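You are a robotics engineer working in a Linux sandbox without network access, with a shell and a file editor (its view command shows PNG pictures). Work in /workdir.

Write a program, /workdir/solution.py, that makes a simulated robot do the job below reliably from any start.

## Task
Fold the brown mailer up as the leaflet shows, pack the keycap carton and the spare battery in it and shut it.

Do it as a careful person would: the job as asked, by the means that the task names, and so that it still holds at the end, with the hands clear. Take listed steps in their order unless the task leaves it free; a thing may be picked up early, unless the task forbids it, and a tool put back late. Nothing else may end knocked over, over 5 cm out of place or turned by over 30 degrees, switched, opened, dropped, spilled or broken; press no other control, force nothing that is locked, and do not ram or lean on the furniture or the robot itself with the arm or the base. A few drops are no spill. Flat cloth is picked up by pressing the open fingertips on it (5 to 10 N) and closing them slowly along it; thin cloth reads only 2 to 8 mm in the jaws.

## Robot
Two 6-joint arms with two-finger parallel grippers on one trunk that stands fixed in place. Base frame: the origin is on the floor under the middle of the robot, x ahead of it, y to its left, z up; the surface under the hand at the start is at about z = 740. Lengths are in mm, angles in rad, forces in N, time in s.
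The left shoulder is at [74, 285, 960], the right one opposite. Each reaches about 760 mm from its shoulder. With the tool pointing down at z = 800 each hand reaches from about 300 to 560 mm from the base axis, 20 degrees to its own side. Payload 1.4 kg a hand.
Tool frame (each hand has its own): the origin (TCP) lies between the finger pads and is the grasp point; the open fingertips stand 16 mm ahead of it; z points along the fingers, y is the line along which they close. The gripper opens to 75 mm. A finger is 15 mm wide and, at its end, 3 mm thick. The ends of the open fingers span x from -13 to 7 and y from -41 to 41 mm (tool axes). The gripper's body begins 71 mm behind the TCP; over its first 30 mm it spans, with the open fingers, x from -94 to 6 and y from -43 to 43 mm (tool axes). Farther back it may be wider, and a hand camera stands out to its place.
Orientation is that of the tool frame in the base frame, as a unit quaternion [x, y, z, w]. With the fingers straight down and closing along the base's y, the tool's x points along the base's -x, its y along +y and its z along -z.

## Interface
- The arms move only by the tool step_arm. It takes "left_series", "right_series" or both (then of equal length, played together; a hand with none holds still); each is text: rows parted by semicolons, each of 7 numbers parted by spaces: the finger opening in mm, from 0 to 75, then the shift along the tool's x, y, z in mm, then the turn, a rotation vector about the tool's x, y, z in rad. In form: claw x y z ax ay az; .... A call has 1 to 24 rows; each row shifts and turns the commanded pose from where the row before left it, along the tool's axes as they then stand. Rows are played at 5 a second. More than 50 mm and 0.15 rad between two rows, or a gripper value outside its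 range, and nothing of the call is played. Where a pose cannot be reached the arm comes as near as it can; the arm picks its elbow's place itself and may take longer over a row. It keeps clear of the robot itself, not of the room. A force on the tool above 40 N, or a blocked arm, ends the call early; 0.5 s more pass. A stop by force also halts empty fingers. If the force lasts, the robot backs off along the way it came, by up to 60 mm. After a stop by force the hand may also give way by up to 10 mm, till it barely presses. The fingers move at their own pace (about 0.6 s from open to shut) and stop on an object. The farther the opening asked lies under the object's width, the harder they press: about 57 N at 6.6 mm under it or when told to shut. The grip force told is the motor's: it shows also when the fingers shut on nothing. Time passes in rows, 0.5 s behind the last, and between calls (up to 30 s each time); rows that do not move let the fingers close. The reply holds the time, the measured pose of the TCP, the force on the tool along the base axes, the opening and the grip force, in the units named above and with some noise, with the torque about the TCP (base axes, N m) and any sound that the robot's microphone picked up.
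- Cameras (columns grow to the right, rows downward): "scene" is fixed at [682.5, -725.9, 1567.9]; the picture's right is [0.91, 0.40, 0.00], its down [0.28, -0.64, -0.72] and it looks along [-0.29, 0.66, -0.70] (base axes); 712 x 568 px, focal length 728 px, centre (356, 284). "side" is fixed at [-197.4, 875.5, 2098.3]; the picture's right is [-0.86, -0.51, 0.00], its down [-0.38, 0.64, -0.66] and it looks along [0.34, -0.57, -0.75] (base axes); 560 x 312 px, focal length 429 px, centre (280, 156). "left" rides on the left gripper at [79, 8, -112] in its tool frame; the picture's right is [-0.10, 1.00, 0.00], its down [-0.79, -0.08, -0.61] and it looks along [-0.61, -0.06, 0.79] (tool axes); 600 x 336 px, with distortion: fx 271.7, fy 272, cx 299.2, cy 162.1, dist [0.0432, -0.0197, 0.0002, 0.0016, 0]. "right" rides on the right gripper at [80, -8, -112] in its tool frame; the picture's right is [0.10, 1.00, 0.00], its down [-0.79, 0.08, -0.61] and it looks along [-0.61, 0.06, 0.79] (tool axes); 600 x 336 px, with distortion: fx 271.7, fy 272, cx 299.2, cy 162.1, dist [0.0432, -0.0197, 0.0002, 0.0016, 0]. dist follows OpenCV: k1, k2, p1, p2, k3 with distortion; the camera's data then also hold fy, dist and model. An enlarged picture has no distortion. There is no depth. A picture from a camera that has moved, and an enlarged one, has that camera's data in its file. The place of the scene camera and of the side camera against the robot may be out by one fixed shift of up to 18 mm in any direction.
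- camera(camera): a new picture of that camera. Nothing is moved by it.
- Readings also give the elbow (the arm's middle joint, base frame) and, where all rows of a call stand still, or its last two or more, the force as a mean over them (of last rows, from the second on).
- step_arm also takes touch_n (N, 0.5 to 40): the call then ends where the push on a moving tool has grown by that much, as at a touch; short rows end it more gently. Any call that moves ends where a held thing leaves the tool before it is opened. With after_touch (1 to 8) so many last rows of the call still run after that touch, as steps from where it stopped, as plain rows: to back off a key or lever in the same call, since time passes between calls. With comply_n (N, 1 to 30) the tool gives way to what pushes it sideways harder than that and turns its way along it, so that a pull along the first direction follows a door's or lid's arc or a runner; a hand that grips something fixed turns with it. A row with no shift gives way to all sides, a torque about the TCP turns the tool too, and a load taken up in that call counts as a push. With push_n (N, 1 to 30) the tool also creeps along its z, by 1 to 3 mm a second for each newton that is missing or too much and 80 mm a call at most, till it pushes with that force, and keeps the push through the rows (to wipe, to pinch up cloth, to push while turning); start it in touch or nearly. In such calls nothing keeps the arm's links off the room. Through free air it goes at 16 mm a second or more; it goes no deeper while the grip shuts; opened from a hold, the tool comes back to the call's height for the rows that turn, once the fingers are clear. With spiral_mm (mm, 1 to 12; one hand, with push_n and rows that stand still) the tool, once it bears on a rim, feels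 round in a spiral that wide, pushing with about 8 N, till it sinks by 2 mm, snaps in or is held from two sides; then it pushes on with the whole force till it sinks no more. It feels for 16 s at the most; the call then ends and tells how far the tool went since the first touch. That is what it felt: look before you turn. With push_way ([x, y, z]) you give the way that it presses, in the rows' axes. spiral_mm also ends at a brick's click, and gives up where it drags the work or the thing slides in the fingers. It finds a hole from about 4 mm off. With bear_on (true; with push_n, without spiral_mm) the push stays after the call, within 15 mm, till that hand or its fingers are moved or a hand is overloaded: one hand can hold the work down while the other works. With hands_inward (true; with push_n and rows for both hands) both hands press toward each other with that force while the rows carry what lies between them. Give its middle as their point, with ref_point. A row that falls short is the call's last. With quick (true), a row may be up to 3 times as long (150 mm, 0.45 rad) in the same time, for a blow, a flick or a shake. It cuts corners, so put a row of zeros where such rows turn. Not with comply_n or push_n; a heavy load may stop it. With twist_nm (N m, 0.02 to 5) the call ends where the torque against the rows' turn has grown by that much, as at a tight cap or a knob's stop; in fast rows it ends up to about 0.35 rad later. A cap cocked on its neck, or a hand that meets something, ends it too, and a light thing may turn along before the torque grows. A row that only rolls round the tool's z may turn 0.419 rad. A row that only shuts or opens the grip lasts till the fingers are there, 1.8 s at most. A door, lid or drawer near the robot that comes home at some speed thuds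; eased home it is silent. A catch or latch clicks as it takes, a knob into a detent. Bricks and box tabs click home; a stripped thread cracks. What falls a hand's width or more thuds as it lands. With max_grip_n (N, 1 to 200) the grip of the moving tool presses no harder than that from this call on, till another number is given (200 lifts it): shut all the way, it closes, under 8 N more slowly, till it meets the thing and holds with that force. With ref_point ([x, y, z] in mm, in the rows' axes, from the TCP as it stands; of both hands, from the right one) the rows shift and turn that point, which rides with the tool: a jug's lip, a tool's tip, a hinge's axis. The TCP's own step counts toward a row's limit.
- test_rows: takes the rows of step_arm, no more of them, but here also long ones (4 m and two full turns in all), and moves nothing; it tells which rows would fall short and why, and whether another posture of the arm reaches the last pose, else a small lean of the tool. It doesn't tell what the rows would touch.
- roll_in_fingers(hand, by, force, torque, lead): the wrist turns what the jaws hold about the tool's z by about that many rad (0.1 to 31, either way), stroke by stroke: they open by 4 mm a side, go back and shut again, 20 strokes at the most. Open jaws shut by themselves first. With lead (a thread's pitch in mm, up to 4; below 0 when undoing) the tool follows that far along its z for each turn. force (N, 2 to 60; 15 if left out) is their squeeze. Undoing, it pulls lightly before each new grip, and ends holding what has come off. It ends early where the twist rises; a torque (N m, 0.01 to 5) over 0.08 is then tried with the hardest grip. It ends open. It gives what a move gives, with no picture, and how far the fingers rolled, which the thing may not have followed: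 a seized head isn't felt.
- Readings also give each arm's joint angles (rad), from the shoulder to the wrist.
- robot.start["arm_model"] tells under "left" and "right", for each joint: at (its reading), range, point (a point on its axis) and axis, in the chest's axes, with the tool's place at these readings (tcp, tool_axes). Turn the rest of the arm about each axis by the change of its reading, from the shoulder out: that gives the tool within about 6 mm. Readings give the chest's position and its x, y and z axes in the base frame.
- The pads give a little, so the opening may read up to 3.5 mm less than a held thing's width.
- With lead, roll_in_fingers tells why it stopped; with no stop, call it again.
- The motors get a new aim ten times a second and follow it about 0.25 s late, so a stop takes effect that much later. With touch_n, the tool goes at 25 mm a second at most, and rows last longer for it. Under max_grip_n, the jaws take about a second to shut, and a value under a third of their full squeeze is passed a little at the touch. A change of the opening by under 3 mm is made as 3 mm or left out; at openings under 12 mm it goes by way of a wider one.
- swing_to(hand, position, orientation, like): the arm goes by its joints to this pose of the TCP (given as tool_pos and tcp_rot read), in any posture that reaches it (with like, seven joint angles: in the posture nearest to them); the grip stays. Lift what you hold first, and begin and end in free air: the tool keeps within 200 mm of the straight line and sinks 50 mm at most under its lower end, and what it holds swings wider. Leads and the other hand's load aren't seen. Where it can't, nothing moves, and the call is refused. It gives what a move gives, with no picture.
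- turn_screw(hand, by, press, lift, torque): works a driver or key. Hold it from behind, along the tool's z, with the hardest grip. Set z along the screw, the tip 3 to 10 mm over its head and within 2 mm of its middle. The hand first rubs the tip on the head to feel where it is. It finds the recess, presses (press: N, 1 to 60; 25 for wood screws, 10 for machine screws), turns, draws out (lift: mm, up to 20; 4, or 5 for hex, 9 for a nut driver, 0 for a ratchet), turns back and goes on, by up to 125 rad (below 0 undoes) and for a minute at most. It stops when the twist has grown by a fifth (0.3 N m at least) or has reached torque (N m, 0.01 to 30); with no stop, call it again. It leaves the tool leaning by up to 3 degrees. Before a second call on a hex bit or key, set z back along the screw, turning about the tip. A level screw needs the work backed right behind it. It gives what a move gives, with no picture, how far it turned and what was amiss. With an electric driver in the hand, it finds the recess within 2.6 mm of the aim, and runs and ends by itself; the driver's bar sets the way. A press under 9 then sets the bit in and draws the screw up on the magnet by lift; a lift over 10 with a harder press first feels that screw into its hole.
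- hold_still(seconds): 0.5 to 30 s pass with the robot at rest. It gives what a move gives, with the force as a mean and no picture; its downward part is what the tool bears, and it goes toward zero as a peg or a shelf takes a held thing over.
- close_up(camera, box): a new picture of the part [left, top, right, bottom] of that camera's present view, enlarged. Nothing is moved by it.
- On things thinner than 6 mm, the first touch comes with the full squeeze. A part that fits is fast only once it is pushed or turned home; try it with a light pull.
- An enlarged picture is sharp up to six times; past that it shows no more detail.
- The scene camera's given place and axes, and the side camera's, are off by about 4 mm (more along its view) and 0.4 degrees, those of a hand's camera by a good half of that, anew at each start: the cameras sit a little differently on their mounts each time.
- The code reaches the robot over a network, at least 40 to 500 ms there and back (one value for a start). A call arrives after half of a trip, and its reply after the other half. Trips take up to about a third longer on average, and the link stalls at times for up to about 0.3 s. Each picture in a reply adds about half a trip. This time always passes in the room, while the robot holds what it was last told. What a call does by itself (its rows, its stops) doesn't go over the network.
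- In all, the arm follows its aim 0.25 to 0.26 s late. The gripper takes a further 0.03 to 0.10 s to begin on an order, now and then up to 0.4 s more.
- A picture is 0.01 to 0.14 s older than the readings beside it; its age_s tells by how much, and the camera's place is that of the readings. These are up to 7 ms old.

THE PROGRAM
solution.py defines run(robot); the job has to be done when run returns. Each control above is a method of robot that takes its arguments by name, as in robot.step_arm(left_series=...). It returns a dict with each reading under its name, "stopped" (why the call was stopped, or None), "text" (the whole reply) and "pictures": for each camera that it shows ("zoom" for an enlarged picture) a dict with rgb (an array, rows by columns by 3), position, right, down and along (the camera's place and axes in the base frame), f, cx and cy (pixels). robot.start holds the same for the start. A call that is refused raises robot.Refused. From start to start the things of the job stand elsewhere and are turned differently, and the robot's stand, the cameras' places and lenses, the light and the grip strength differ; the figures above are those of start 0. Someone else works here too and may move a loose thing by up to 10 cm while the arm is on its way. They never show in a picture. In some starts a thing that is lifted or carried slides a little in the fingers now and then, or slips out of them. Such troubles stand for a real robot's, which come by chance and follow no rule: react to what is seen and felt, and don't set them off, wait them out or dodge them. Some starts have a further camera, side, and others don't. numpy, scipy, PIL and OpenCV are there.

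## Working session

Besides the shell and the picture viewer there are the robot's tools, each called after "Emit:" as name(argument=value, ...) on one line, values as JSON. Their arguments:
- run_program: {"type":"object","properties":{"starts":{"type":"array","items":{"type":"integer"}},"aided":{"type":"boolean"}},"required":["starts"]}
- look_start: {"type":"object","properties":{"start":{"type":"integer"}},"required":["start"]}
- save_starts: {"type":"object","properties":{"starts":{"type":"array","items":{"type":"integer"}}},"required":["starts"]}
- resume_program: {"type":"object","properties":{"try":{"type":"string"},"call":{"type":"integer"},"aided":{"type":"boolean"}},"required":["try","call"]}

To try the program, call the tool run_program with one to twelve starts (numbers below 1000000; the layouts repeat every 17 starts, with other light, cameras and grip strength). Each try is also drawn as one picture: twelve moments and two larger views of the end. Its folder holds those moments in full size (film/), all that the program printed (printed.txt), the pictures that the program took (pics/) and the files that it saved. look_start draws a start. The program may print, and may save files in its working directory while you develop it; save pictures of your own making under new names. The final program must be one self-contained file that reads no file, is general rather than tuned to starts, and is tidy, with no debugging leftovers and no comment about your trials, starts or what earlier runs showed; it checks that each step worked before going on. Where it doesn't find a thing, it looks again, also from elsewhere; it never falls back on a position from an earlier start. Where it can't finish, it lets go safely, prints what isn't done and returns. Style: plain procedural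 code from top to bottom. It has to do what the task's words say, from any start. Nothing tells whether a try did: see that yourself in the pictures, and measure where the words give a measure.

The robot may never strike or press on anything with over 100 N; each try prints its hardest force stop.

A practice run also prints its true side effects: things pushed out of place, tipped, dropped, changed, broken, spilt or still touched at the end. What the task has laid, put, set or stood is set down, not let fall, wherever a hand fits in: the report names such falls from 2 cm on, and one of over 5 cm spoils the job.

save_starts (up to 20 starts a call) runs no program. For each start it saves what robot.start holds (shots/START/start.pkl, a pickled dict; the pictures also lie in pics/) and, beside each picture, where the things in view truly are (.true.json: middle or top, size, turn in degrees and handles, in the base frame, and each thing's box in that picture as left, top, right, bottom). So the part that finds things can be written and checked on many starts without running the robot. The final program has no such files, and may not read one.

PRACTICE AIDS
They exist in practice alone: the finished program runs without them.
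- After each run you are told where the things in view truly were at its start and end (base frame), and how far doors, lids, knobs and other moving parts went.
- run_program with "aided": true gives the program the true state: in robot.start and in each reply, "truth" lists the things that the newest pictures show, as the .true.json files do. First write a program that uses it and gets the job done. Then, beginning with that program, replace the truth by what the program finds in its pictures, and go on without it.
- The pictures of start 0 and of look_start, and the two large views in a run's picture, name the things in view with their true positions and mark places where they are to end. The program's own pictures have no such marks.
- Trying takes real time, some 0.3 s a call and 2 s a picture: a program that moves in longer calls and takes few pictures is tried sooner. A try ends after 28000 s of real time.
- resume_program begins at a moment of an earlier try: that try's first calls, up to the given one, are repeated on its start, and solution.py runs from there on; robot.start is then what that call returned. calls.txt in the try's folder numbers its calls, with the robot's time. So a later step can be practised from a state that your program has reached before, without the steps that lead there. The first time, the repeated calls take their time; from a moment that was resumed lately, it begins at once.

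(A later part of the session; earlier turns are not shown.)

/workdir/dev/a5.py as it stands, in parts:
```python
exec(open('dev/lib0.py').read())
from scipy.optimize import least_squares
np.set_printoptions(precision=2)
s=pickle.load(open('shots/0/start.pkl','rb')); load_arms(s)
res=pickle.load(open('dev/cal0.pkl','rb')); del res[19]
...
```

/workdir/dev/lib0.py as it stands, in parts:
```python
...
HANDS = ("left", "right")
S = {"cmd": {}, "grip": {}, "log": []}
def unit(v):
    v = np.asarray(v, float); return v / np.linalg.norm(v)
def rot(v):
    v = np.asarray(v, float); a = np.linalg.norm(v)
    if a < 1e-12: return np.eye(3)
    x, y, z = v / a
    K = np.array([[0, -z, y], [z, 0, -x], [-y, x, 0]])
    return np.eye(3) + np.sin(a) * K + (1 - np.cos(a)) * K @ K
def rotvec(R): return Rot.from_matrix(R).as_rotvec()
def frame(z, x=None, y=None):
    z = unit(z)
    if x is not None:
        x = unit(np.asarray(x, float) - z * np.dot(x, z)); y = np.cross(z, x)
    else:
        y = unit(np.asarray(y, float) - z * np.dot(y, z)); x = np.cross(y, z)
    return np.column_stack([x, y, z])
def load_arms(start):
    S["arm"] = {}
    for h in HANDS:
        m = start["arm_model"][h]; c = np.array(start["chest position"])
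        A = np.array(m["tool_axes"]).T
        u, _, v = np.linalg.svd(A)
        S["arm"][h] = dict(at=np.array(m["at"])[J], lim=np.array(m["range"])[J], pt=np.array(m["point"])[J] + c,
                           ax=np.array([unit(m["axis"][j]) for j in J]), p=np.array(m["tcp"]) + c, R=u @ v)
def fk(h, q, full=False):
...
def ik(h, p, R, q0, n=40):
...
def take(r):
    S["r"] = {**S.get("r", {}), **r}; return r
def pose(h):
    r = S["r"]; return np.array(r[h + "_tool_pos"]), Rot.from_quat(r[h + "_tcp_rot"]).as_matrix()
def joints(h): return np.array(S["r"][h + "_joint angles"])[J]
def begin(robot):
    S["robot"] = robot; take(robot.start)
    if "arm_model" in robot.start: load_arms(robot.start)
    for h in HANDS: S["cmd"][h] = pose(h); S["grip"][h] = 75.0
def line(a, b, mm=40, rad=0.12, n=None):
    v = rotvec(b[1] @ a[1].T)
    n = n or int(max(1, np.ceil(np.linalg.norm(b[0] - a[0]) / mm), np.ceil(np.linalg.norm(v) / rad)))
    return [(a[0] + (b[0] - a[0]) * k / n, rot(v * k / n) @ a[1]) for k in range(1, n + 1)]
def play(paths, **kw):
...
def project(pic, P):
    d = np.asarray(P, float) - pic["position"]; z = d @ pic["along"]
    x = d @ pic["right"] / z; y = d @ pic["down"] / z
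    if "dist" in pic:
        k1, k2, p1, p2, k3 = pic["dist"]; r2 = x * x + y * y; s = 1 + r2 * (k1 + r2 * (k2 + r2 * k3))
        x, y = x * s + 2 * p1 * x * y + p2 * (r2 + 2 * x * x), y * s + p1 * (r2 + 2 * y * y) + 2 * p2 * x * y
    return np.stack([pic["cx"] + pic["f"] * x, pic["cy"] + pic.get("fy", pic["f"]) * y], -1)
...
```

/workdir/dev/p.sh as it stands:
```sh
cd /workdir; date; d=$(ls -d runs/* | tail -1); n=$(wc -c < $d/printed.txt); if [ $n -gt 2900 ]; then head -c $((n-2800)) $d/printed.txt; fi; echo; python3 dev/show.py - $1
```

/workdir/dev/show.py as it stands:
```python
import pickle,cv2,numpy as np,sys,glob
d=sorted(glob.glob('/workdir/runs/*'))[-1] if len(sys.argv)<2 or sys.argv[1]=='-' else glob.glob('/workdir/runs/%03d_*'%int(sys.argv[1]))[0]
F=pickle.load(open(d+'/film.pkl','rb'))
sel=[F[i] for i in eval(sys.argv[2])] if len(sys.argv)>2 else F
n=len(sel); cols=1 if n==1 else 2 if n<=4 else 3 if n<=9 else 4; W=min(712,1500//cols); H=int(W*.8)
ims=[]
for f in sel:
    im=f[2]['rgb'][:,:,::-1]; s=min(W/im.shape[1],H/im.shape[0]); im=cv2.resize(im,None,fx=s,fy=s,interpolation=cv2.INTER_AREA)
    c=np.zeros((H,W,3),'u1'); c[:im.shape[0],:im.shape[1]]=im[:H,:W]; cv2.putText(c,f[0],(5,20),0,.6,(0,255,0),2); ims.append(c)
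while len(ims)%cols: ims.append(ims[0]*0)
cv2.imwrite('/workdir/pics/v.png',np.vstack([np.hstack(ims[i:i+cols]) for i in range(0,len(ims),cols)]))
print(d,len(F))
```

```bash
cd /workdir; sh dev/p.sh "[0,2,4,6,8,10,12,14,16]"
```

```text
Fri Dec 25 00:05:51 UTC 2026
pad 12 down [  3.1 -71.   -0.3] push [  3.7 -66.5   0.4] [ 0.6 -6.5  6.1]
  up8 [ -1.5 -53.2   8.3] [ 0.1 -0.9 -1.4]
[pad 12 t=17] box [-0.5 -1.5  1. ] yaw -88 tilt 0 FW=1 | L [-61.2  26.8   2.2] [-2.1  1.1 12.3] R [ 51.4 -64.3  23.2] [-0.7 -0.9 -1.5]
[released t=18] box [-0.5 -1.5  1. ] yaw -88 tilt 0 FW=1 | L [-61.   26.8   2.2] [-0.9  1.2 12.7] R [ 54.9 -88.4  28.2] [-1.5  3.3 -1.4]
pad 28 down [  2.3 -70.6  -0.3] push [  5.  -57.5   1.8] [ 1.3 -8.6  4.6]
  up8 [ -1.9 -40.1   8.2] [-0.6 -1.4 -1.6]
[pad 28 t=26] box [0.6 2.5 1. ] yaw -86 tilt 0  | L [-60.   27.9   2.4] [-1.2  0.8 11.4] R [ 52.4 -49.8  23.3] [-0.4 -0.7 -2. ]
[released t=27] box [0.6 2.5 1. ] yaw -86 tilt 0  | L [-60.   27.9   2.4] [-2.2  0.3 13. ] R [ 55.  -89.2  27.6] [-0.7  2.7 -1.2]
STOP None ["right hand out of reach, approached as far as the arm can: row 2 (row 2: the arm would meet the robot's body; short by 13.0 mm and 0.035 rad)"]
outer10 12 down [  2.7 -71.1   0.5] push [  3.3 -69.6   0.1] [-1.3 -8.9 15.2]
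  up8 [ -0.7 -50.    8.5] [ 0.2 -0.7 -1.4]
[outer10 12 t=36] box [0.6 2.5 1. ] yaw -86 tilt 0  | L [-60.   27.9   2.4] [-0.8  0.9 12.6] R [  53.2 -102.7   20.4] [ 0.3 -0.4 -2.2]
[released t=37] box [0.6 2.5 1. ] yaw -86 tilt 0  | L [-60.   27.9   2.4] [-1.1  1.7 11.6] R [  56.6 -127.9   25.3] [-1.6  3.2 -2.5]
outer10 28 down [  4.1 -68.6   0.6] push [  4.4 -66.8  -0.6] [ -2.7 -11.1  17.4]
  up8 [  2.2 -37.8   8.4] [-0.8 -1.6 -1.1]
[outer10 28 t=44] box [1.6 5.5 1. ] yaw -84 tilt 0  | L [-59.7  28.6   2.5] [-2.1  0.6 11.9] R [ 53.6 -88.   20.9] [ 0.4 -0.8 -0.5]
[released t=46] box [1.6 5.5 1. ] yaw -84 tilt 0  | L [-59.7  28.6   2.5] [-1.8  0.9 11.5] R [  57.6 -128.6   24.4] [-1.1  1.8 -1.3]
outer0 12 down [  3.5 -70.6  -0.7] push [  4.1 -69.8  -0.7] [ 0.4 -5.4  6.2]
  up8 [ -0.6 -50.1   9. ] [-0.2  0.5 -1.5]
[outer0 12 t=55] box [1.6 5.5 1. ] yaw -84 tilt 0  | L [-59.6  28.6   2.6] [-0.5 -0.1 12.2] R [  55.1 -102.8   21.6] [-0.3 -1.4 -1.3]
[released t=56] box [1.6 5.5 1. ] yaw -84 tilt 0  | L [-59.6  28.6   2.6] [-1.7  0.5 12. ] R [  55.2 -129.1   24.8] [-2.2  3.5 -1.1]
outer0 28 down [  2.4 -70.8  -0.6] push [  3.4 -68.   -0.8] [-2.1 -7.8  7.1]
  up8 [  0.7 -36.4  10.3] [-0.2  1.1 -2.3]
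[outer0 28 t=63] box [2.7 6.4 1. ] yaw -84 tilt 0 FW=1 | L [-59.3  28.9   2.6] [-1.8  0.6 12.2] R [ 53.8 -86.7  22. ] [ 0.3 -0.8 -2.2]
[released t=65] box [2.7 6.4 1. ] yaw -84 tilt 0 FW=1 | L [-59.2  28.9   2.6] [-1.7  0.1 12. ] R [  55.9 -130.4   26. ] [-1.3  2.1 -0.8]
UNREACHABLE j right [ 228.4 -155.7  806. ] 50 [0.86, -0.04, 2.63, 0.55, 1.57, -2.06]
STOP None ["right hand out of reach, approached as far as the arm can: row 7 (row 7: the arm would meet the robot's body; short by 0.0 mm and 0.052 rad)"]
UNREACHABLE right [ 230.8 -158.   774.5] 13 [0.86, 0.12, 2.66, 0.36, 1.57, -2.06]
UNREACHABLE right [ 230.6 -156.8  770.2] 32 [0.86, 0.13, 2.67, 0.34, 1.57, -2.06]
UNREACHABLE right [ 230.4 -155.6  766. ] 52 [0.85, 0.15, 2.69, 0.31, 1.57, -2.06]
STOP None ["right hand out of reach, approached as far as the arm can: row 1 (row 1: the arm would meet the robot's body; short by 9.0 mm and 0.105 rad)"]
UNREACHABLE right [ 230.8 -158.7  765.4] 3 [0.86, 0.17, 2.66, 0.31, 1.57, -2.06]
UNREACHABLE right [ 230.7 -157.7  760.6] 19 [0.86, 0.19, 2.68, 0.28, 1.57, -2.06]
UNREACHABLE right [ 230.5 -156.7  755.8] 35 [0.86, 0.2, 2.69, 0.25, 1.57, -2.06]
UNREACHABLE right [ 230.4 -155.6  751. ] 52 [0.85, 0.22, 2.7, 0.22, 1.57, -2.06]
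STOP None ["right hand out of reach, approached as far as the arm can: row 1 (row 1: the arm would meet the robot's body; short by 10.0 mm and 0.087 rad)"]
UNREACHABLE right [ 245.4 -158.6  766.7] 9 [0.81, 0.19, 2.62, 0.33, 1.57, -2.06]
UNREACHABLE right [ 247.1 -157.5  761.4] 28 [0.8, 0.21, 2.63, 0.3, 1.57, -2.06]
UNREACHABLE right [ 248.7 -156.3  756.2] 47 [0.79, 0.24, 2.64, 0.27, 1.57, -2.06]
UNREACHABLE right [ 250.4 -155.2  751. ] 66 [0.79, 0.26, 2.64, 0.24, 1.57, -2.06]
STOP None ["right hand out of reach, approached as far as the arm can: row 1 (row 1: the arm would meet the robot's body; short by 10.0 mm and 0.087 rad)"]
xedge 12 down [ 17.3 -69.8  52.5] push [ 17.3 -69.9  52.5] [-1.3  2.   0.2]
UNREACHABLE right [ 244.8 -159.1  777.7] 2 [0.82, 0.14, 2.61, 0.39, 1.57, -2.06]
UNREACHABLE right [ 246.2 -158.1  774.3] 18 [0.81, 0.16, 2.61, 0.37, 1.57, -2.06]
UNREACHABLE right [ 247.6 -157.1  770.8] 34 [0.8, 0.17, 2.62, 0.35, 1.57, -2.06]
UNREACHABLE right [ 249.  -156.1  767.4] 50 [0.79, 0.18, 2.63, 0.33, 1.57, -2.06]
UNREACHABLE right [ 250.4 -155.2  764. ] 66 [0.79, 0.2, 2.63, 0.31, 1.57, -2.06]
STOP None ["right hand out of reach, approached as far as the arm can: row 1 (row 1: the arm would meet the robot's body; short by 8.0 mm and 0.07 rad)"]
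  up8 [ 17.3 -69.9  52.5] [-1.6  2.4  0. ]
UNREACHABLE right [ 247.6 -158.6  784.9] 11 [0.81, 0.12, 2.59, 0.43, 1.57, -2.06]
UNREACHABLE right [ 249.5 -157.4  781.9] 30 [0.8, 0.13, 2.6, 0.41, 1.57, -2.06]
UNREACHABLE right [ 251.4 -156.3  779. ] 49 [0.79, 0.14, 2.6, 0.4, 1.57, -2.06]
UNREACHABLE right [ 253.4 -155.1  776. ] 68 [0.78, 0.15, 2.61, 0.38, 1.57, -2.06]
STOP None ["right hand out of reach, approached as far as the arm can: row 1 (row 1: the arm would meet the robot's body; short by 8.0 mm and 0.087 rad)"]
[xedge 12 t=72] box [2.7 6.4 1. ] yaw -84 tilt 0 FW=1 | L [-59.2  28.9   2.6] [-0.7 -0.8 11.9] R [  67.2 -127.9   52.5] [-1.1  0.8 -0.6]
UNREACHABLE right [ 229.1 -158.1  786.5] 11 [0.87, 0.06, 2.65, 0.43, 1.57, -2.06]
UNREACHABLE right [ 228.8 -156.9  783.7] 31 [0.87, 0.06, 2.66, 0.42, 1.57, -2.06]
UNREACHABLE right [ 228.4 -155.7  781. ] 50 [0.86, 0.07, 2.67, 0.4, 1.57, -2.06]
STOP None ["right hand out of reach, approached as far as the arm can: row 1 (row 1: the arm would meet the robot's body; short by 5.0 mm and 0.105 rad)"]
[released t=74] box [2.7 6.4 1. ] yaw -84 tilt 0 FW=1 | L [-59.2  28.9   2.6] [-1.6  0.8 12.2] R [  67.2 -127.9   52.8] [-1.4  1.5 -1.5]
UNREACHABLE right [ 230.7 -158.1  774.6] 13 [0.86, 0.12, 2.66, 0.36, 1.57, -2.06]
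UNREACHABLE right [ 230.6 -156.9  770.3] 32 [0.86, 0.13, 2.67, 0.34, 1.57, -2.06]
UNREACHABLE right [ 230.4 -155.6  766. ] 52 [0.85, 0.15, 2.69, 0.31, 1.57, -2.06]
STOP None ["right hand out of reach, approached as far as the arm can: row 1 (row 1: the arm would meet the robot's body; short by 9.0 mm and 0.105 rad)"]
UNREACHABLE right [ 230.8 -158.7  765.4] 3 [0.86, 0.17, 2.66, 0.31, 1.57, -2.06]
UNREACHABLE right [ 230.7 -157.7  760.6] 19 [0.86, 0.19, 2.68, 0.28, 1.57, -2.06]
UNREACHABLE right [ 230.5 -156.7  755.8] 35 [0.86, 0.2, 2.69, 0.25, 1.57, -2.06]
UNREACHABLE right [ 230.4 -155.6  751. ] 52 [0.85, 0.22, 2.7, 0.22, 1.57, -2.06]
STOP None ["right hand out of reach, approached as far as the arm can: row 1 (row 1: the arm would meet the robot's body; short by 9.0 mm and 0.087 rad)"]
UNREACHABLE right [ 254.9 -159.2  770.2] 4 [0.79, 0.2, 2.58, 0.35, 1.57, -2.06]
UNREACHABLE right [ 257.8 -158.1  765.4] 22 [0.77, 0.22, 2.59, 0.33, 1.57, -2.06]
UNREACHABLE right [ 260.6 -157.   760.6] 40 [0.76, 0.24, 2.59, 0.3, 1.57, -2.06]
UNREACHABLE right [ 263.5 -155.9  755.8] 58 [0.75, 0.2
/workdir/runs/012_start0 17
```

```bash
cd /workdir; cat > dev/a6.py <<'EOF'
exec(open('dev/lib0.py').read())
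import glob
np.set_printoptions(precision=3)
st=pickle.load(open('shots/0/start.pkl','rb')); load_arms(st)
L=[]
for f in ['runs/011_start0/log.pkl','runs/012_start0/log.pkl']: L+=pickle.load(open(f,'rb'))
D=[];T=[];Q=[]
for h,ok,cmd,ps,q,F,M in L:
    if not ok: continue
    qc,e=ik(h,cmd[0],cmd[1],q); qm,e2=ik(h,ps[0],ps[1],q)
    if e>1: continue
    p,R,pts,axs=fk(h,qm,True)
    tau=np.cross(axs,(p-pts)/1000)@np.array(F)+axs@np.array(M)
    D.append(qc-qm);T.append(tau);Q.append(qm)
D=np.array(D);T=np.array(T);Q=np.array(Q)
for j in range(6):
    A=np.c_[T[:,j],np.ones(len(D))]
    c=np.linalg.lstsq(A,D[:,j],rcond=None)[0]; r=D[:,j]-A@c
    print(j,'Kp',-1/c[0],'off deg',np.degrees(c[1]),'res deg',np.degrees(r.std()),'range deg',np.degrees([D[:,j].min(),D[:,j].max()]),'tau',T[:,j].min(),T[:,j].max())
import cv2
im=np.full((600,900,3),255,'u1')
for j in range(6):
    x=np.degrees(D[:,j]);y=T[:,j]
    for a,b in zip(x,y):
        cv2.circle(im,(int(j%3*300+150+a/np.abs(x).max()*140),int(j//3*300+150-b/np.abs(y).max()*140)),2,(0,0,0),-1)
    cv2.putText(im,'%.1fdeg %.2fNm'%(np.abs(x).max(),np.abs(y).max()),(j%3*300+5,j//3*300+15),0,.5,(0,0,255))
    cv2.line(im,(j%3*300,j//3*300+150),(j%3*300+300,j//3*300+150),(200,200,200));cv2.line(im,(j%3*300+150,j//3*300),(j%3*300+150,j//3*300+300),(200,200,200))
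cv2.imwrite('pics/v.png',im)
print(st['arm_model']['left'])
EOF
python3 dev/a6.py
```

```text
0 Kp 68.84818201475773 off deg -0.11541433579582555 res deg 0.28115893076661114 range deg [-1.986  1.269] tau -1.538115868365775 2.0590308646453424
1 Kp 88.07527001920327 off deg 0.495040508992549 res deg 0.697632288208478 range deg [-1.088  3.855] tau -5.54235612318452 1.011258466133989
2 Kp 123.69688693178894 off deg -0.31134020152024944 res deg 0.5364079862754659 range deg [-1.747  1.896] tau -2.7493077609175987 2.466802756094754
3 Kp 61.5237335289154 off deg -0.1974793139034855 res deg 1.1994535652620593 range deg [-6.512  1.424] tau -1.1652763531038182 1.7170180536555533
4 Kp 16.249753870137987 off deg -0.14693125007012373 res deg 0.6743683680975003 range deg [-3.434  5.978] tau -1.223407099719864 0.8670156883467489
5 Kp 14.914593820734257 off deg -0.18296019916964296 res deg 0.3883481274603046 range deg [-2.707  1.475] tau -0.3084845634498638 0.40612204806940644
{'at': [0.82624, 0.40527, 0.0, 1.44199, 1.28631, 1.57725, 0.8224], 'range': [[-2.58309, 3.01942], [-1.53589, 2.05949], [0.0, 0.0], [0.03491, 3.05433], [-1.53589, 1.53589], [0.03491, 3.10669], [-2.05949, 2.05949]], 'point': [[60.0, 300.0, -40.9], [73.5, 285.3, 0.0], [73.5, 285.3, 0.0], [144.1, 208.7, 242.6], [314.9, 23.4, 233.5], [342.1, -6.1, 159.8], [315.7, 22.9, 124.2]], 'axis': [[0.0, 0.0, -1.0], [0.7354, 0.6776, 0.0], [0.0, 0.0, 0.0], [0.7354, 0.6776, 0.0], [0.7354, 0.6776, 0.0], [0.6776, -0.7354, 0.0082], [-0.0103, 0.0017, 0.9999]], 'slides': [False, False, False, False, False, False, False], 'tcp': [273.0, 22.8, -7.2], 'tool_axes': [[-0.9999, 0.0039, -0.0103], [0.0039, 1.0, -0.0016], [0.0103, -0.0017, -0.9999]]}
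```

View /workdir/pics/v.png

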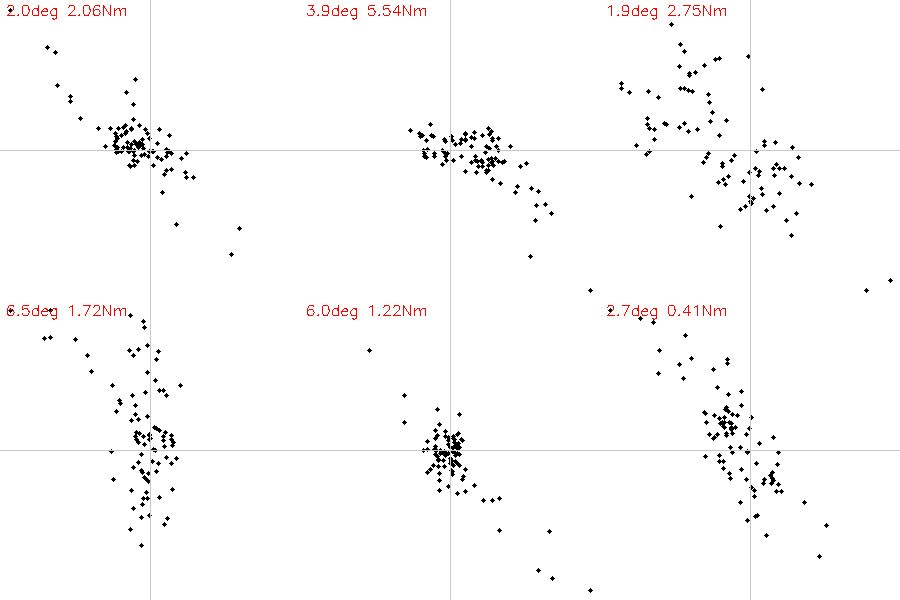

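```bash
cd /workdir; cat > dev/lib2.py <<'EOF'
KP = np.array([80., 80, 80, 10, 10, 10])
LAG = np.radians([0.3, 0.67, 0.6, 0.4, 0.43, 0.36])
TIP = np.array([0., 0, 16])
ZERO = np.zeros(3)
def qread(h): return ik(h, *pose(h), joints(h))[0]
def qtrue(h): return qread(h) + S["off"][h]
def resync(h):
    S["q"][h] = qtrue(h); S["qc"][h] = S["q"][h].copy(); S["s"][h] = np.zeros(6); S["F"][h] = ZERO; S["cmd"][h] = pose(h)
def begin2(robot, off=None):
    begin(robot)
    S["off"] = {h: np.radians(off[k]) if off else np.zeros(6) for k, h in enumerate(HANDS)}
    S["q"] = {}; S["qc"] = {}; S["s"] = {}; S["F"] = {}; S["film"] = []; S["sent"] = {}
    for h in HANDS: resync(h)
def jac(h, q, at):
    p, R, pts, axs = fk(h, q, True)
    return np.cross(axs, (p + R @ at - pts) / 1000)
def way(p, R, g=None, at=TIP, F=ZERO):
    return dict(p=S["bp"] + S["bR"] @ np.asarray(p, float), R=S["bR"] @ R, g=g, at=np.asarray(at, float), F=S["bR"] @ np.asarray(F, float))
def steps(h, ways, mm, rad=0.11):
    out = []; q = S["q"][h]; F0 = S["F"][h]; g0 = S["grip"][h]
    for w in ways:
        p0, R0 = fk(h, q); p0 = p0 + R0 @ w["at"]; v = rotvec(w["R"] @ R0.T); g1 = g0 if w["g"] is None else w["g"]
        n = w.get("n") or int(max(1, np.ceil(np.linalg.norm(w["p"] - p0) / w.get("mm", mm) - .05), np.ceil(np.linalg.norm(v) / rad), np.ceil(np.linalg.norm(w["F"] - F0) / 4), np.ceil(abs(g1 - g0) / 25)))
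        for k in range(1, n + 1):
            t = k / n; R = rot(v * t) @ R0; p = p0 + (w["p"] - p0) * t; F = F0 + (w["F"] - F0) * t
            q, e = ik(h, p - R @ w["at"], R, q)
            if e > 1 and k == n: print("UNREACHABLE", h, S["bR"].T @ (p - S["bp"]), round(e), np.round(q, 2).tolist())
            out.append((q, jac(h, q, w["at"]) @ F / KP, g1 if g1 == 0 or g1 == g0 else g0 + (g1 - g0) * t, F))
        F0 = w["F"]; g0 = g1
    return out
def run_steps(Q, **kw):
    n = max(len(s) for s in Q.values()); rows = {h: [] for h in Q}
    for k in range(n):
        new = {}
        for h, st in Q.items():
            q, dq, g, F = st[min(k, len(st) - 1)]; lim = S["arm"][h]["lim"]
            S["s"][h] = np.clip(S["s"][h] + (q + dq - S["qc"][h]) / 0.002, -1, 1)
            S["q"][h] = q; S["qc"][h] = q + dq; S["F"][h] = F
            S["sent"][h] = np.clip(q + dq + LAG * S["s"][h] - S["off"][h], lim[:, 0] + .01, lim[:, 1] - .01)
            new[h] = (rows[h][-1] if rows[h] else S["cmd"][h], fk(h, S["sent"][h]), g)
        m = max(len(line(a, b, 48, .145)) for a, b, g in new.values())
        for h, (a, b, g) in new.items(): rows[h] += [w + (g,) for w in line(a, b, n=m)]
    ok = play(rows, **kw)
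    if not ok:
        for h in Q: resync(h)
    return ok
def move(mm=30, opts={}, **ways):
    return run_steps({h: steps(h, w, mm) for h, w in ways.items()}, **opts)
def jsteps(h, q1, g=None):
    q0 = S["q"][h]; n = 1; g = S["grip"][h] if g is None else g
    while True:
        qs = [q0 + (q1 - q0) * k / n for k in range(n + 1)]; P = [fk(h, q) for q in qs]
        if all(np.linalg.norm(a[0] - b[0]) < 40 and np.linalg.norm(rotvec(a[1].T @ b[1])) < 0.125 for a, b in zip(P, P[1:])): return [(q, np.zeros(6), g, ZERO) for q in qs[1:]]
        n += 1
def seed(h, p):
    b = S["arm"][h]["pt"][0]; a = np.arctan2(p[1] - b[1], p[0] - b[0]) * S["arm"][h]["ax"][0][2]
    return np.array([a, .8, 1.5, .7, 1.57, 0])
def reach(h, w):
    return ik(h, w["p"] - w["R"] @ w["at"], w["R"], seed(h, w["p"]), 100)
def jmove(**T):
    Q = {}
    for h, w in T.items():
        q, e = reach(h, w)
        if e > 1: print("UNREACHABLE j", h, w["p"], round(e), np.round(q, 2).tolist())
        Q[h] = jsteps(h, q, w["g"])
    return run_steps(Q)
def set_box(c, yaw):
    S["bp"] = np.array([c[0], c[1], 740.]); S["bR"] = rot([0, 0, np.radians(yaw)])
def where(h, at=TIP):
    p, R = fk(h, qtrue(h)); return S["bR"].T @ (p + R @ at - S["bp"])
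def force(h, at=TIP):
    """force the tool exerts, box frame, from the joints' deflection"""
    if h not in S["sent"]: return ZERO
    q = qread(h); w = 1 / (KP * LAG)
    return S["bR"].T @ np.linalg.lstsq(jac(h, q, at) * w[:, None], KP * (S["sent"][h] - LAG * S["s"][h] - q) * w, rcond=None)[0]
SHORT = lambda n: "".join(w[0] for w in n.split()[2:]).upper()
def angles(T): return " ".join("%s=%.0f" % (SHORT(n), t["now"]) for n, t in sorted(T.items()) if "now" in t and abs(t["now"]) > 1)
def truth(tag, cams=("scene",), upd=False, half=170):
    T = {}
    for c in cams:
        if c in ("scene", "side"):
            pic = SCENE[c]
            P = S["bp"] + S["bR"] @ [0, 20, 50]; u, v = project(pic, P); H, W = pic["size"]
            s = half * pic["f"] / np.dot(P - pic["position"], pic["along"]); w = s * W / H
            u = np.clip(u, w, W - w); v = np.clip(v, s, H - s)
            r = S["robot"].close_up(camera=c, box=[float(u - w), float(v - s), float(u + w), float(v + s)]); im = r["pictures"]["zoom"]
        else:
            r = S["robot"].camera(camera=c); im = r["pictures"][c]
        take(r); S["film"].append((tag, c, im, r.get("truth"), {h: (joints(h), pose(h), S["r"][h + "_grip_width"]) for h in HANDS}))
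        for t in r.get("truth", []): T[t["name"]] = t
    b = T.get("brown mailer"); s = ""
    if b:
        s = "box %s yaw %.0f tilt %.0f" % (S["bR"].T @ (np.array(b["centre"]) - S["bp"]), b["yaw"], b["tilt"])
        if upd: set_box(np.array(b["centre"][:2]) + BIAS[:2], b["yaw"] + BIAS[2])
    print("[%s t=%.0f]" % (tag, S["r"]["t"]), s, angles(T), "| L", where("left"), force("left"), "R", where("right"), force("right"))
    pickle.dump(S["film"], open("film.pkl", "wb"))
    return T
def tilt(R, toward, deg):
    """lean the hand's body toward a direction"""
    return rot(unit(np.cross([0, 0, 1], toward)) * np.radians(deg)) @ R
def down(xdir): return frame([0, 0, -1], xdir)
def hdir(deg): return np.array([np.cos(np.radians(deg)), np.sin(np.radians(deg)), 0])
UP = np.array([0, 0, 1.])
OFF0 = ([0.97,-0.68,1.08,-1.97,2.55,1.06], [-0.39,-0.53,1.06,-1.45,-0.13,1.37])
BIAS = np.array([1.5, -1.5, -.6])
EOF
python3 - <<'EOF'
import pickle,numpy as np
st=pickle.load(open('/workdir/shots/0/start.pkl','rb'))
o={}
for c in ('scene','side'):
    p=st['pictures'][c]; o[c]={k:(np.round(p[k],5).tolist()) for k in ('position','right','down','along','f','cx','cy')}; o[c]['size']=p['rgb'].shape[:2]
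open('/workdir/dev/st0.py','w').write('SCENE = %r\nARM0 = %r\n'%(o,{'arm_model':st['arm_model'],'chest position':list(st['chest position'])}))
EOF
cat > dev/e8.py <<'EOF'
def run(robot):
    begin2(robot, OFF0); set_box([358.5, -97.5], -88.6)
    RL = tilt(down([-1, 0, 0]), [-1, 0, 0], 25)
    jmove(left=way([-60, 10, 60], RL, 60))
    move(left=[way([-60, 10, 20], RL)]); move(left=[way([-60, 10, 2], RL)], mm=8); move(left=[way([-60, 10, 2], RL, F=[0, 0, -14])])
    truth("hold")
    H = np.array([45, -54, 0.]); L = 61; u = np.array([0, -1., 0])
    V = [("outer0", down([1, 0, 0]), 0, 2), ("outer0", down([1, 0, 0]), 0, 4), ("pad", tilt(down([1, 0, 0]), u, 4), 75, 2), ("pad", tilt(down([1, 0, 0]), u, 4), 75, 4)]
    for name, R, g, f in V:
        sy = np.sign(R[:, 1] @ u)
        at = TIP + ([0, sy * 37.5, 0] if name == "pad" else [0, -sy * 2.5, 0])
        T = lambda r, z, f=0: way(H + u * r + [0, 0, z], R, g, at, -u * f)
        jmove(right=T(L + 7, 40))
        move(right=[T(L + 7, 10)]); move(right=[T(L + 7, -1)], mm=4)
        a = where("right", at) - H
        move(right=[T(L - 1, -.5), dict(T(L - 1, -.5, f), n=3)], mm=4); print(name, f, "down", a, "push", where("right", at) - H, force("right", at))
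        move(right=[T(L - 1, 8, f)], mm=4)
        print("  up8", where("right", at) - H, force("right", at), angles({t["name"]: t for t in S["r"].get("truth", [])}))
        move(right=[T(L - 4, 20, f)], mm=4)
        t = truth("%s %d" % (name, f), ("right",))
        move(right=[T(L + 10, 25)], mm=12)
        t = truth("released", ("right",))
        if t.get("brown mailer front wall", {"now": 9})["now"] > 1.5:
            move(right=[T(L + 10, 50), T(L - 15, 50), T(L - 15, -4), T(L - 15, 15), T(L + 8, 15)], mm=20)
    truth("end")
EOF
cat dev/lib0.py dev/lib2.py dev/st0.py dev/e8.py > solution.py
```

```text
(no output)
```

Emit:
run_program(starts=[0], aided=true)

```text
start 0: the program ran to its end; ended at 42 s after 42 calls; force stops 0; side effects: spares box is still touched; picture: runs/013_start0/film.png
truly, at the start (base frame, mm): brown mailer middle [357.0, -96.0, 741.0], turned -88.0 degrees; keycap carton middle [335.0, -398.0, 748.0], turned -5.0 degrees; brown mailer inside top [361.0, -96.0, 743.0], turned -88.0 degrees; spare battery middle [322.0, 237.0, 749.0], turned -27.0 degrees; brown mailer left front ear middle [271.0, 10.0, 741.0], turned to -0.0 degrees (shut 90.0, open 0.0); brown mailer left outer wall middle [354.0, 23.0, 741.0], turned to -0.0 degrees (shut 90.0, open 0.0); brown mailer left wall top middle [353.0, 56.0, 741.0], turned to 0.0 degrees (shut 90.0, open 0.0); brown mailer left inner wall middle [352.0, 90.0, 741.0], turned to 0.0 degrees (shut 90.0, open 0.0); brown mailer front wall middle [273.0, -99.0, 741.0], turned to 0.0 degrees (shut 90.0, open 0.0); brown mailer left back ear middle [437.0, 15.0, 741.0], turned to 0.0 degrees (shut 90.0, open 0.0); brown mailer back wall middle [442.0, -94.0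, 741.0], turned to -0.0 degrees (shut 90.0, open 0.0); brown mailer right front ear middle [277.0, -207.0, 741.0], turned to -0.0 degrees (shut 90.0, open 0.0); brown mailer left lid wing middle [522.0, 8.0, 741.0], turned to 0.0 degrees (shut 90.0, open 0.0); brown mailer right outer wall middle [360.0, -215.0, 741.0], turned to -0.0 degrees (shut 90.0, open 0.0); brown mailer lid middle [524.0, -92.0, 741.0], turned to -0.0 degrees (shut 90.0, open 0.0); brown mailer right back ear middle [443.0, -203.0, 741.0], turned to 0.0 degrees (shut 90.0, open 0.0)
truly, at the end (base frame, mm): brown mailer middle [359.0, -96.0, 741.0], turned -88.0 degrees; keycap carton middle [335.0, -398.0, 748.0], turned -5.0 degrees; brown mailer inside top [363.0, -96.0, 743.0], turned -88.0 degrees; spare battery middle [322.0, 237.0, 749.0], turned -27.0 degrees; brown mailer left outer wall middle [355.0, 23.0, 742.0], turned to 0.0 degrees (shut 90.0, open 0.0); brown mailer right front ear middle [281.0, -208.0, 742.0], turned to 0.0 degrees (shut 90.0, open 0.0); brown mailer front wall middle [275.0, -100.0, 742.0], turned to 0.0 degrees (shut 90.0, open 0.0); brown mailer left back ear middle [438.0, 15.0, 742.0], turned to 0.0 degrees (shut 90.0, open 0.0); brown mailer left wall top middle [353.0, 56.0, 742.0], turned to -0.0 degrees (shut 90.0, open 0.0); brown mailer left front ear middle [272.0, 9.0, 742.0], turned to 0.0 degrees (shut 90.0, open 0.0); brown mailer back wall middle [444.0, -93.0, 741.0], turned to 0.0 degrees (shut 90.0, open 0.0); brown mailer left inner wall middle [352.0, 90.0, 742.0], turned to -0.0 degrees (shut 90.0, open 0.0); brown mailer right outer wall middle [364.0, -215.0, 742.0], turned to 0.2 degrees (shut 90.0, open 0.0); brown mailer right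 wall top middle [365.0, -249.0, 742.0], turned to -0.0 degrees (shut 90.0, open 0.0); brown mailer left lid wing middle [523.0, 9.0, 742.0], turned to 0.0 degrees (shut 90.0, open 0.0); brown mailer right inner wall middle [367.0, -282.0, 742.0], turned to -0.0 degrees (shut 90.0, open 0.0)
truly, parts that move: brown mailer left front ear turns from 90 (shut) to 0 (open) degrees: -0 at the start, -0 to -0 on the way, 0 at the end; brown mailer left outer wall turns from 90 (shut) to 0 (open) degrees: -0 at the start, -0 to -0 on the way, 0 at the end; brown mailer left wall top turns from 90 (shut) to 0 (open) degrees: 0 at the start, 0 to 0 on the way, -0 at the end; brown mailer left inner wall turns from 90 (shut) to 0 (open) degrees: 0 at the start, 0 to 0 on the way, -0 at the end; brown mailer front wall turns from 90 (shut) to 0 (open) degrees: 0 at the start, 0 to 0.8 on the way, 0 at the end; brown mailer left back ear turns from 90 (shut) to 0 (open) degrees: 0 at the start, 0 to 0 on the way, 0 at the end; brown mailer back wall turns from 90 (shut) to 0 (open) degrees: -0 at the start, -0 to -0 on the way, 0 at the end; brown mailer right front ear turns from 90 (shut) to 0 (open) degrees: -0 at the start, -0 to -0 on the way, 0 at the end
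.8  -0.6 -14.7] R [  45.5 -129.5   25.4] [ 0.1  0.4 -1.5]
STOP None ['right hand out of reach, approached as far as the arm can: row 3 (row 3: the arm would meet the other arm; short by 9.0 mm and 0.035 rad)']
pad 2 down [  6.5 -79.9   0.5] push [  8.8 -78.7   2.7] [-1.1  4.8 -0.4]
STOP None ['right hand out of reach, approached as far as the arm can: row 1 (row 1: the arm would meet the other arm; short by 16.0 mm and 0.052 rad)']
  up8 [  8.8 -78.7   2.7] [-2.1  4.7  7.5] 
STOP None ['right hand out of reach, approached as far as the arm can: row 1 (row 1: the arm would meet the other arm; short by 13.0 mm and 0.035 rad)']
[pad 2 t=34] box [-1.5  0.5  1. ] yaw -88 tilt 0  | L [-63.8  10.    3.8] [  0.7  -0.6 -15.1] R [ 52.4 -95.2   2.8] [-2.1  2.2 15. ]
[released t=35] box [-1.5  0.5  1. ] yaw -88 tilt 0  | L [-62.8   8.9   4.3] [  0.5  -0.5 -15.2] R [  58.4 -101.3   18. ] [-2.3  0.2  8.4]
STOP None ['right hand out of reach, approached as far as the arm can: row 1 (row 1: the arm would meet the other arm; short by 7.0 mm and 0.0 rad)']
STOP None ['right hand out of reach, approached as far as the arm can: row 1 (row 1: the arm would meet the other arm; short by 32.0 mm and 0.087 rad)']
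STOP None ['right hand out of reach, approached as far as the arm can: row 1 (row 1: the arm would meet the other arm; short by 5.0 mm and 0.0 rad)']
STOP None ['right hand out of reach, approached as far as the arm can: row 1 (row 1: the arm would meet the other arm; short by 9.0 mm and 0.017 rad)']
pad 4 down [ 17.3 -86.1  26. ] push [ 17.3 -86.1  26.1] [  0.7   7.  -18.5]
STOP None ['right hand out of reach, approached as far as the arm can: row 1 (row 1: the arm would meet the other arm; short by 11.0 mm and 0.035 rad)']
  up8 [ 17.3 -86.1  26.2] [  0.8   6.5 -14.9] 
STOP None ['right hand out of reach, approached as far as the arm can: row 1 (row 1: the arm would meet the other arm; short by 11.0 mm and 0.035 rad)']
[pad 4 t=41] box [-1.5  0.5  1. ] yaw -88 tilt 0  | L [-63.1   9.3   4.4] [  0.6  -0.5 -15.3] R [  62.3 -102.6   26.8] [ 0.7  7.5 -8.8]
STOP None ['right hand out of reach, approached as far as the arm can: row 1 (row 1: the arm would meet the other arm; short by 19.0 mm and 0.07 rad)']
[released t=42] box [-1.5  0.5  1. ] yaw -88 tilt 0  | L [-63.    9.3   4.4] [  0.6  -0.5 -15.3] R [  62.3 -102.5   26.8] [-3.7  1.3  5.2]
[end t=42] box [-1.5  0.5  1. ] yaw -88 tilt 0  | L [-63.    9.3   4.4] [  0.6  -0.5 -15.3] R [  62.3 -102.5   26.8] [-3.7  1.3  5.2]
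```

```bash
cd /workdir; sh dev/p.sh
```

```text
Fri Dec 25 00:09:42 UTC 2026
[hold t=7] box [-1.5 -1.5  1. ] yaw -88 tilt 0  | L [-64.    8.8   3.9] [  0.9  -0.5 -14.6] R [ 486.  -108.9  194.8] [0. 0. 0.]
outer0 2 down [  0.4 -71.8  -0.3] push [ -1.  -59.2   0.2] [ 0.2  1.9 -0.9]
  up8 [ -0.8 -54.1   7.3] [-0.4  0.7  1.4] 
[outer0 2 t=18] box [-1.5 -1.5  1. ] yaw -88 tilt 0  | L [-64.    8.7   3.9] [  0.9  -0.5 -14.8] R [  38.9 -100.2   21.6] [ 0.2 -0.2  0.5]
[released t=19] box [-1.5 -1.5  1. ] yaw -88 tilt 0  | L [-63.9   8.7   3.8] [  0.8  -0.5 -14.8] R [  45.9 -129.4   24.1] [-0.  -0.1  0.7]
outer0 4 down [  1.8 -69.8  -0.4] pus
/workdir/runs/013_start0 10
```

```bash
cd /workdir; head -12 runs/013_start0/printed.txt | cut -c1-260
```

```text
[hold t=7] box [-1.5 -1.5  1. ] yaw -88 tilt 0  | L [-64.    8.8   3.9] [  0.9  -0.5 -14.6] R [ 486.  -108.9  194.8] [0. 0. 0.]
outer0 2 down [  0.4 -71.8  -0.3] push [ -1.  -59.2   0.2] [ 0.2  1.9 -0.9]
  up8 [ -0.8 -54.1   7.3] [-0.4  0.7  1.4] 
[outer0 2 t=18] box [-1.5 -1.5  1. ] yaw -88 tilt 0  | L [-64.    8.7   3.9] [  0.9  -0.5 -14.8] R [  38.9 -100.2   21.6] [ 0.2 -0.2  0.5]
[released t=19] box [-1.5 -1.5  1. ] yaw -88 tilt 0  | L [-63.9   8.7   3.8] [  0.8  -0.5 -14.8] R [  45.9 -129.4   24.1] [-0.  -0.1  0.7]
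outer0 4 down [  1.8 -69.8  -0.4] push [ -1.5 -58.1   0.9] [ 0.1  4.1 -2. ]
  up8 [ -7.3 -41.3  12.7] [ 0.1  1.6 -1.8] 
[outer0 4 t=26] box [-0.5 -0.5  1. ] yaw -88 tilt 0  | L [-64.    9.1   3.8] [  0.8  -0.6 -14.7] R [ 33.5 -86.4  24.1] [ 0.1 -0.   0.2]
[released t=28] box [-0.5 -0.5  1. ] yaw -88 tilt 0  | L [-64.    9.    3.8] [  0.8  -0.6 -14.7] R [  45.5 -129.5   25.4] [ 0.1  0.4 -1.5]
STOP None ['right hand out of reach, approached as far as the arm can: row 3 (row 3: the arm would meet the other arm; short by 9.0 mm and 0.035 rad)']
pad 2 down [  6.5 -79.9   0.5] push [  8.8 -78.7   2.7] [-1.1  4.8 -0.4]
STOP None ['right hand out of reach, approached as far as the arm can: row 1 (row 1: the arm would meet the other arm; short by 16.0 mm and 0.052 rad)']
```

View /workdir/pics/v.png

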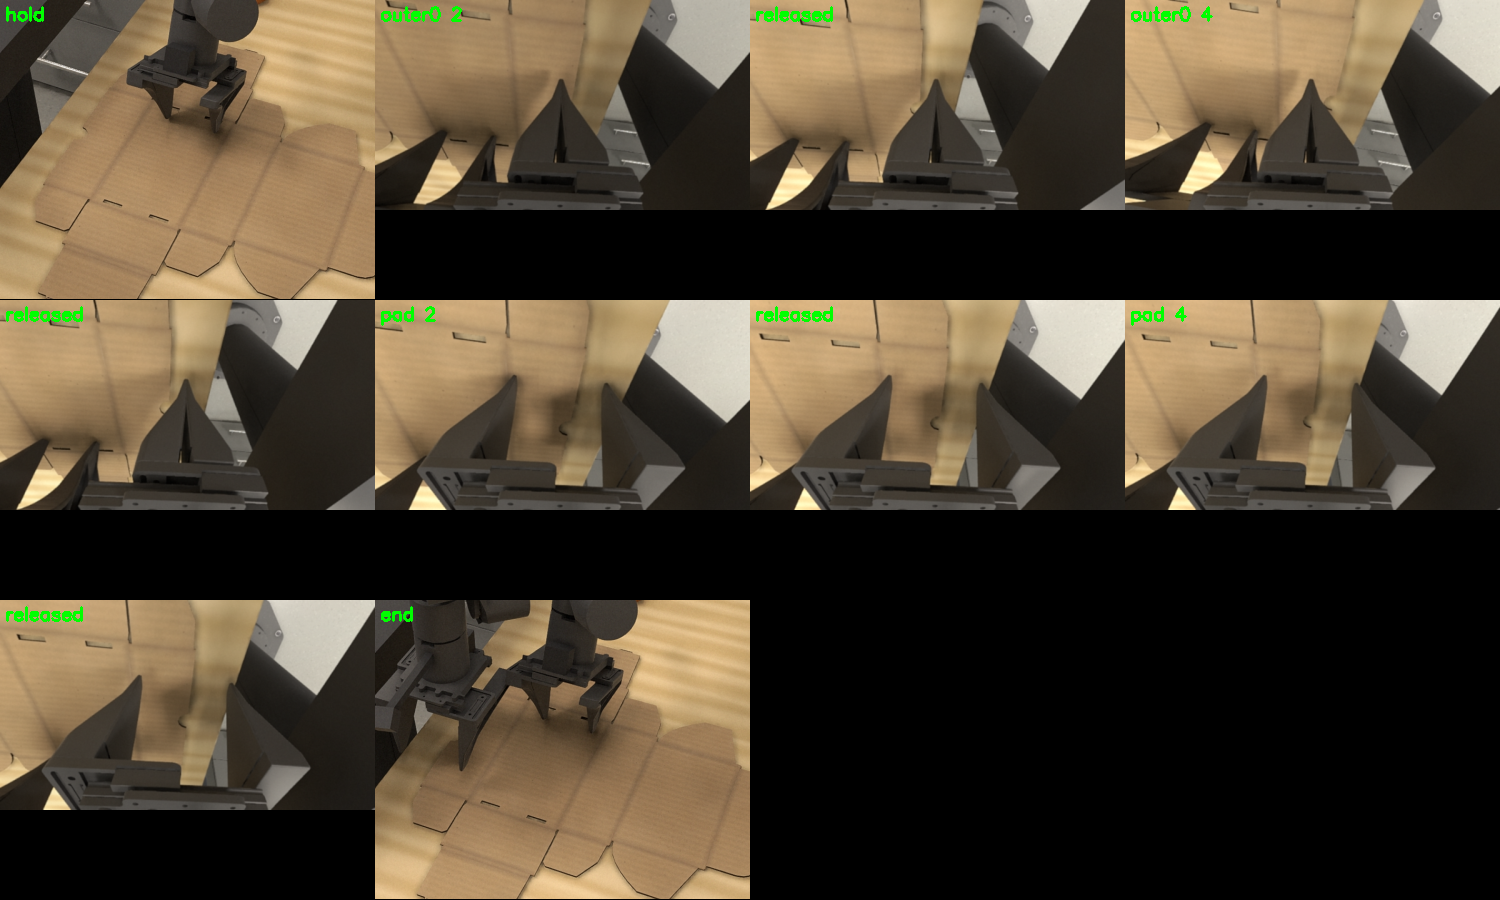

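```bash
cd /workdir; cat > dev/e8.py <<'EOF'
def run(robot):
    begin2(robot, OFF0); set_box([358.5, -97.5], -88.6)
    RL = tilt(down([-1, 0, 0]), [-1, 0, 0], 40)
    jmove(left=way([-70, 20, 60], RL, 40))
    move(left=[way([-70, 20, 20], RL)]); move(left=[way([-70, 20, 3], RL)], mm=8); move(left=[way([-70, 20, 3], RL, F=[0, 0, -20])])
    truth("hold")
    H = np.array([72, -54, 0.]); L = 61; u = np.array([0, -1., 0])
    V = [("outer0", down([1, 0, 0]), 0, 7), ("pad", tilt(down([1, 0, 0]), u, 4), 75, 3), ("pad", tilt(down([1, 0, 0]), u, 4), 75, 7)]
    for name, R, g, f in V:
        sy = np.sign(R[:, 1] @ u)
        at = TIP + ([0, sy * 37.5, 0] if name == "pad" else [0, -sy * 2.5, 0])
        T = lambda r, z, f=0: way(H + u * r + [0, 0, z], R, g, at, -u * f)
        jmove(right=T(L + 7, 40))
        move(right=[T(L + 7, 10)]); move(right=[T(L + 7, -1)], mm=4)
        a = where("right", at) - H
        move(right=[T(L - 1, -1), dict(T(L - 1, -2, f), n=5)], mm=4); print(name, f, "down", a, "push", where("right", at) - H, force("right", at))
        for z in (1, 4, 8, 14):
            move(right=[T(L - 2, z, f)], mm=1)
            print("  up", z, where("right", at) - H, force("right", at))
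        t = truth("%s %d" % (name, f), ("right",))
        move(right=[T(L + 10, 25)], mm=12)
        t = truth("released", ("right",))
        if t.get("brown mailer front wall", {"now": 9})["now"] > 1.5:
            move(right=[T(L + 10, 50), T(L - 15, 50), T(L - 15, -4), T(L - 15, 15), T(L + 8, 15)], mm=20)
    move(right=[T(L + 10, 60)])
    H = np.array([85, -85, 0.]); L = 50; u = np.array([1., 0, 0]); R = down([0, -1, 0]); at = TIP + [0, -np.sign(R[:, 1] @ u) * 2.5, 0]; g = 0
    T = lambda r, z, f=0: way(H + u * r + [0, 0, z], R, 0, at, -u * f)
    jmove(right=T(L + 7, 40)); move(right=[T(L + 7, 10)]); move(right=[T(L + 7, -1)], mm=4)
    move(right=[T(L - 1, -1), dict(T(L - 1, -2, 3), n=5)], mm=4)
    for z in (1, 4, 8, 14, 20, 26):
        move(right=[T(np.sqrt((L - 1) ** 2 - z * z), z, 3)], mm=1.5)
        print("  ear up", z, where("right", at) - H, force("right", at))
    truth("ear", ("right",))
    move(right=[T(L + 10, 25), T(L + 10, 3)], mm=12); truth("released", ("right",))
    R = tilt(R, u, 25)
    move(right=[T(L + 10, 3), T(L - 8, 3)], mm=10)
    for a in (20, 40, 60, 80, 100, 120):
        move(right=[T(35 * np.cos(np.radians(a)), 35 * np.sin(np.radians(a)))], mm=6)
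        truth("arc %d" % a, ("right",))
    truth("end")
EOF
cat dev/lib0.py dev/lib2.py dev/st0.py dev/e8.py > solution.py
cat > dev/p.sh <<'EOF'
cd /workdir; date; d=$(ls -d runs/* | tail -1); n=$(wc -c < $d/printed.txt); if [ $n -gt 2900 ]; then head -c $((n-2700)) $d/printed.txt | cut -c1-230; fi; echo; python3 dev/show.py - $1
EOF
```

```text
(no output)
```

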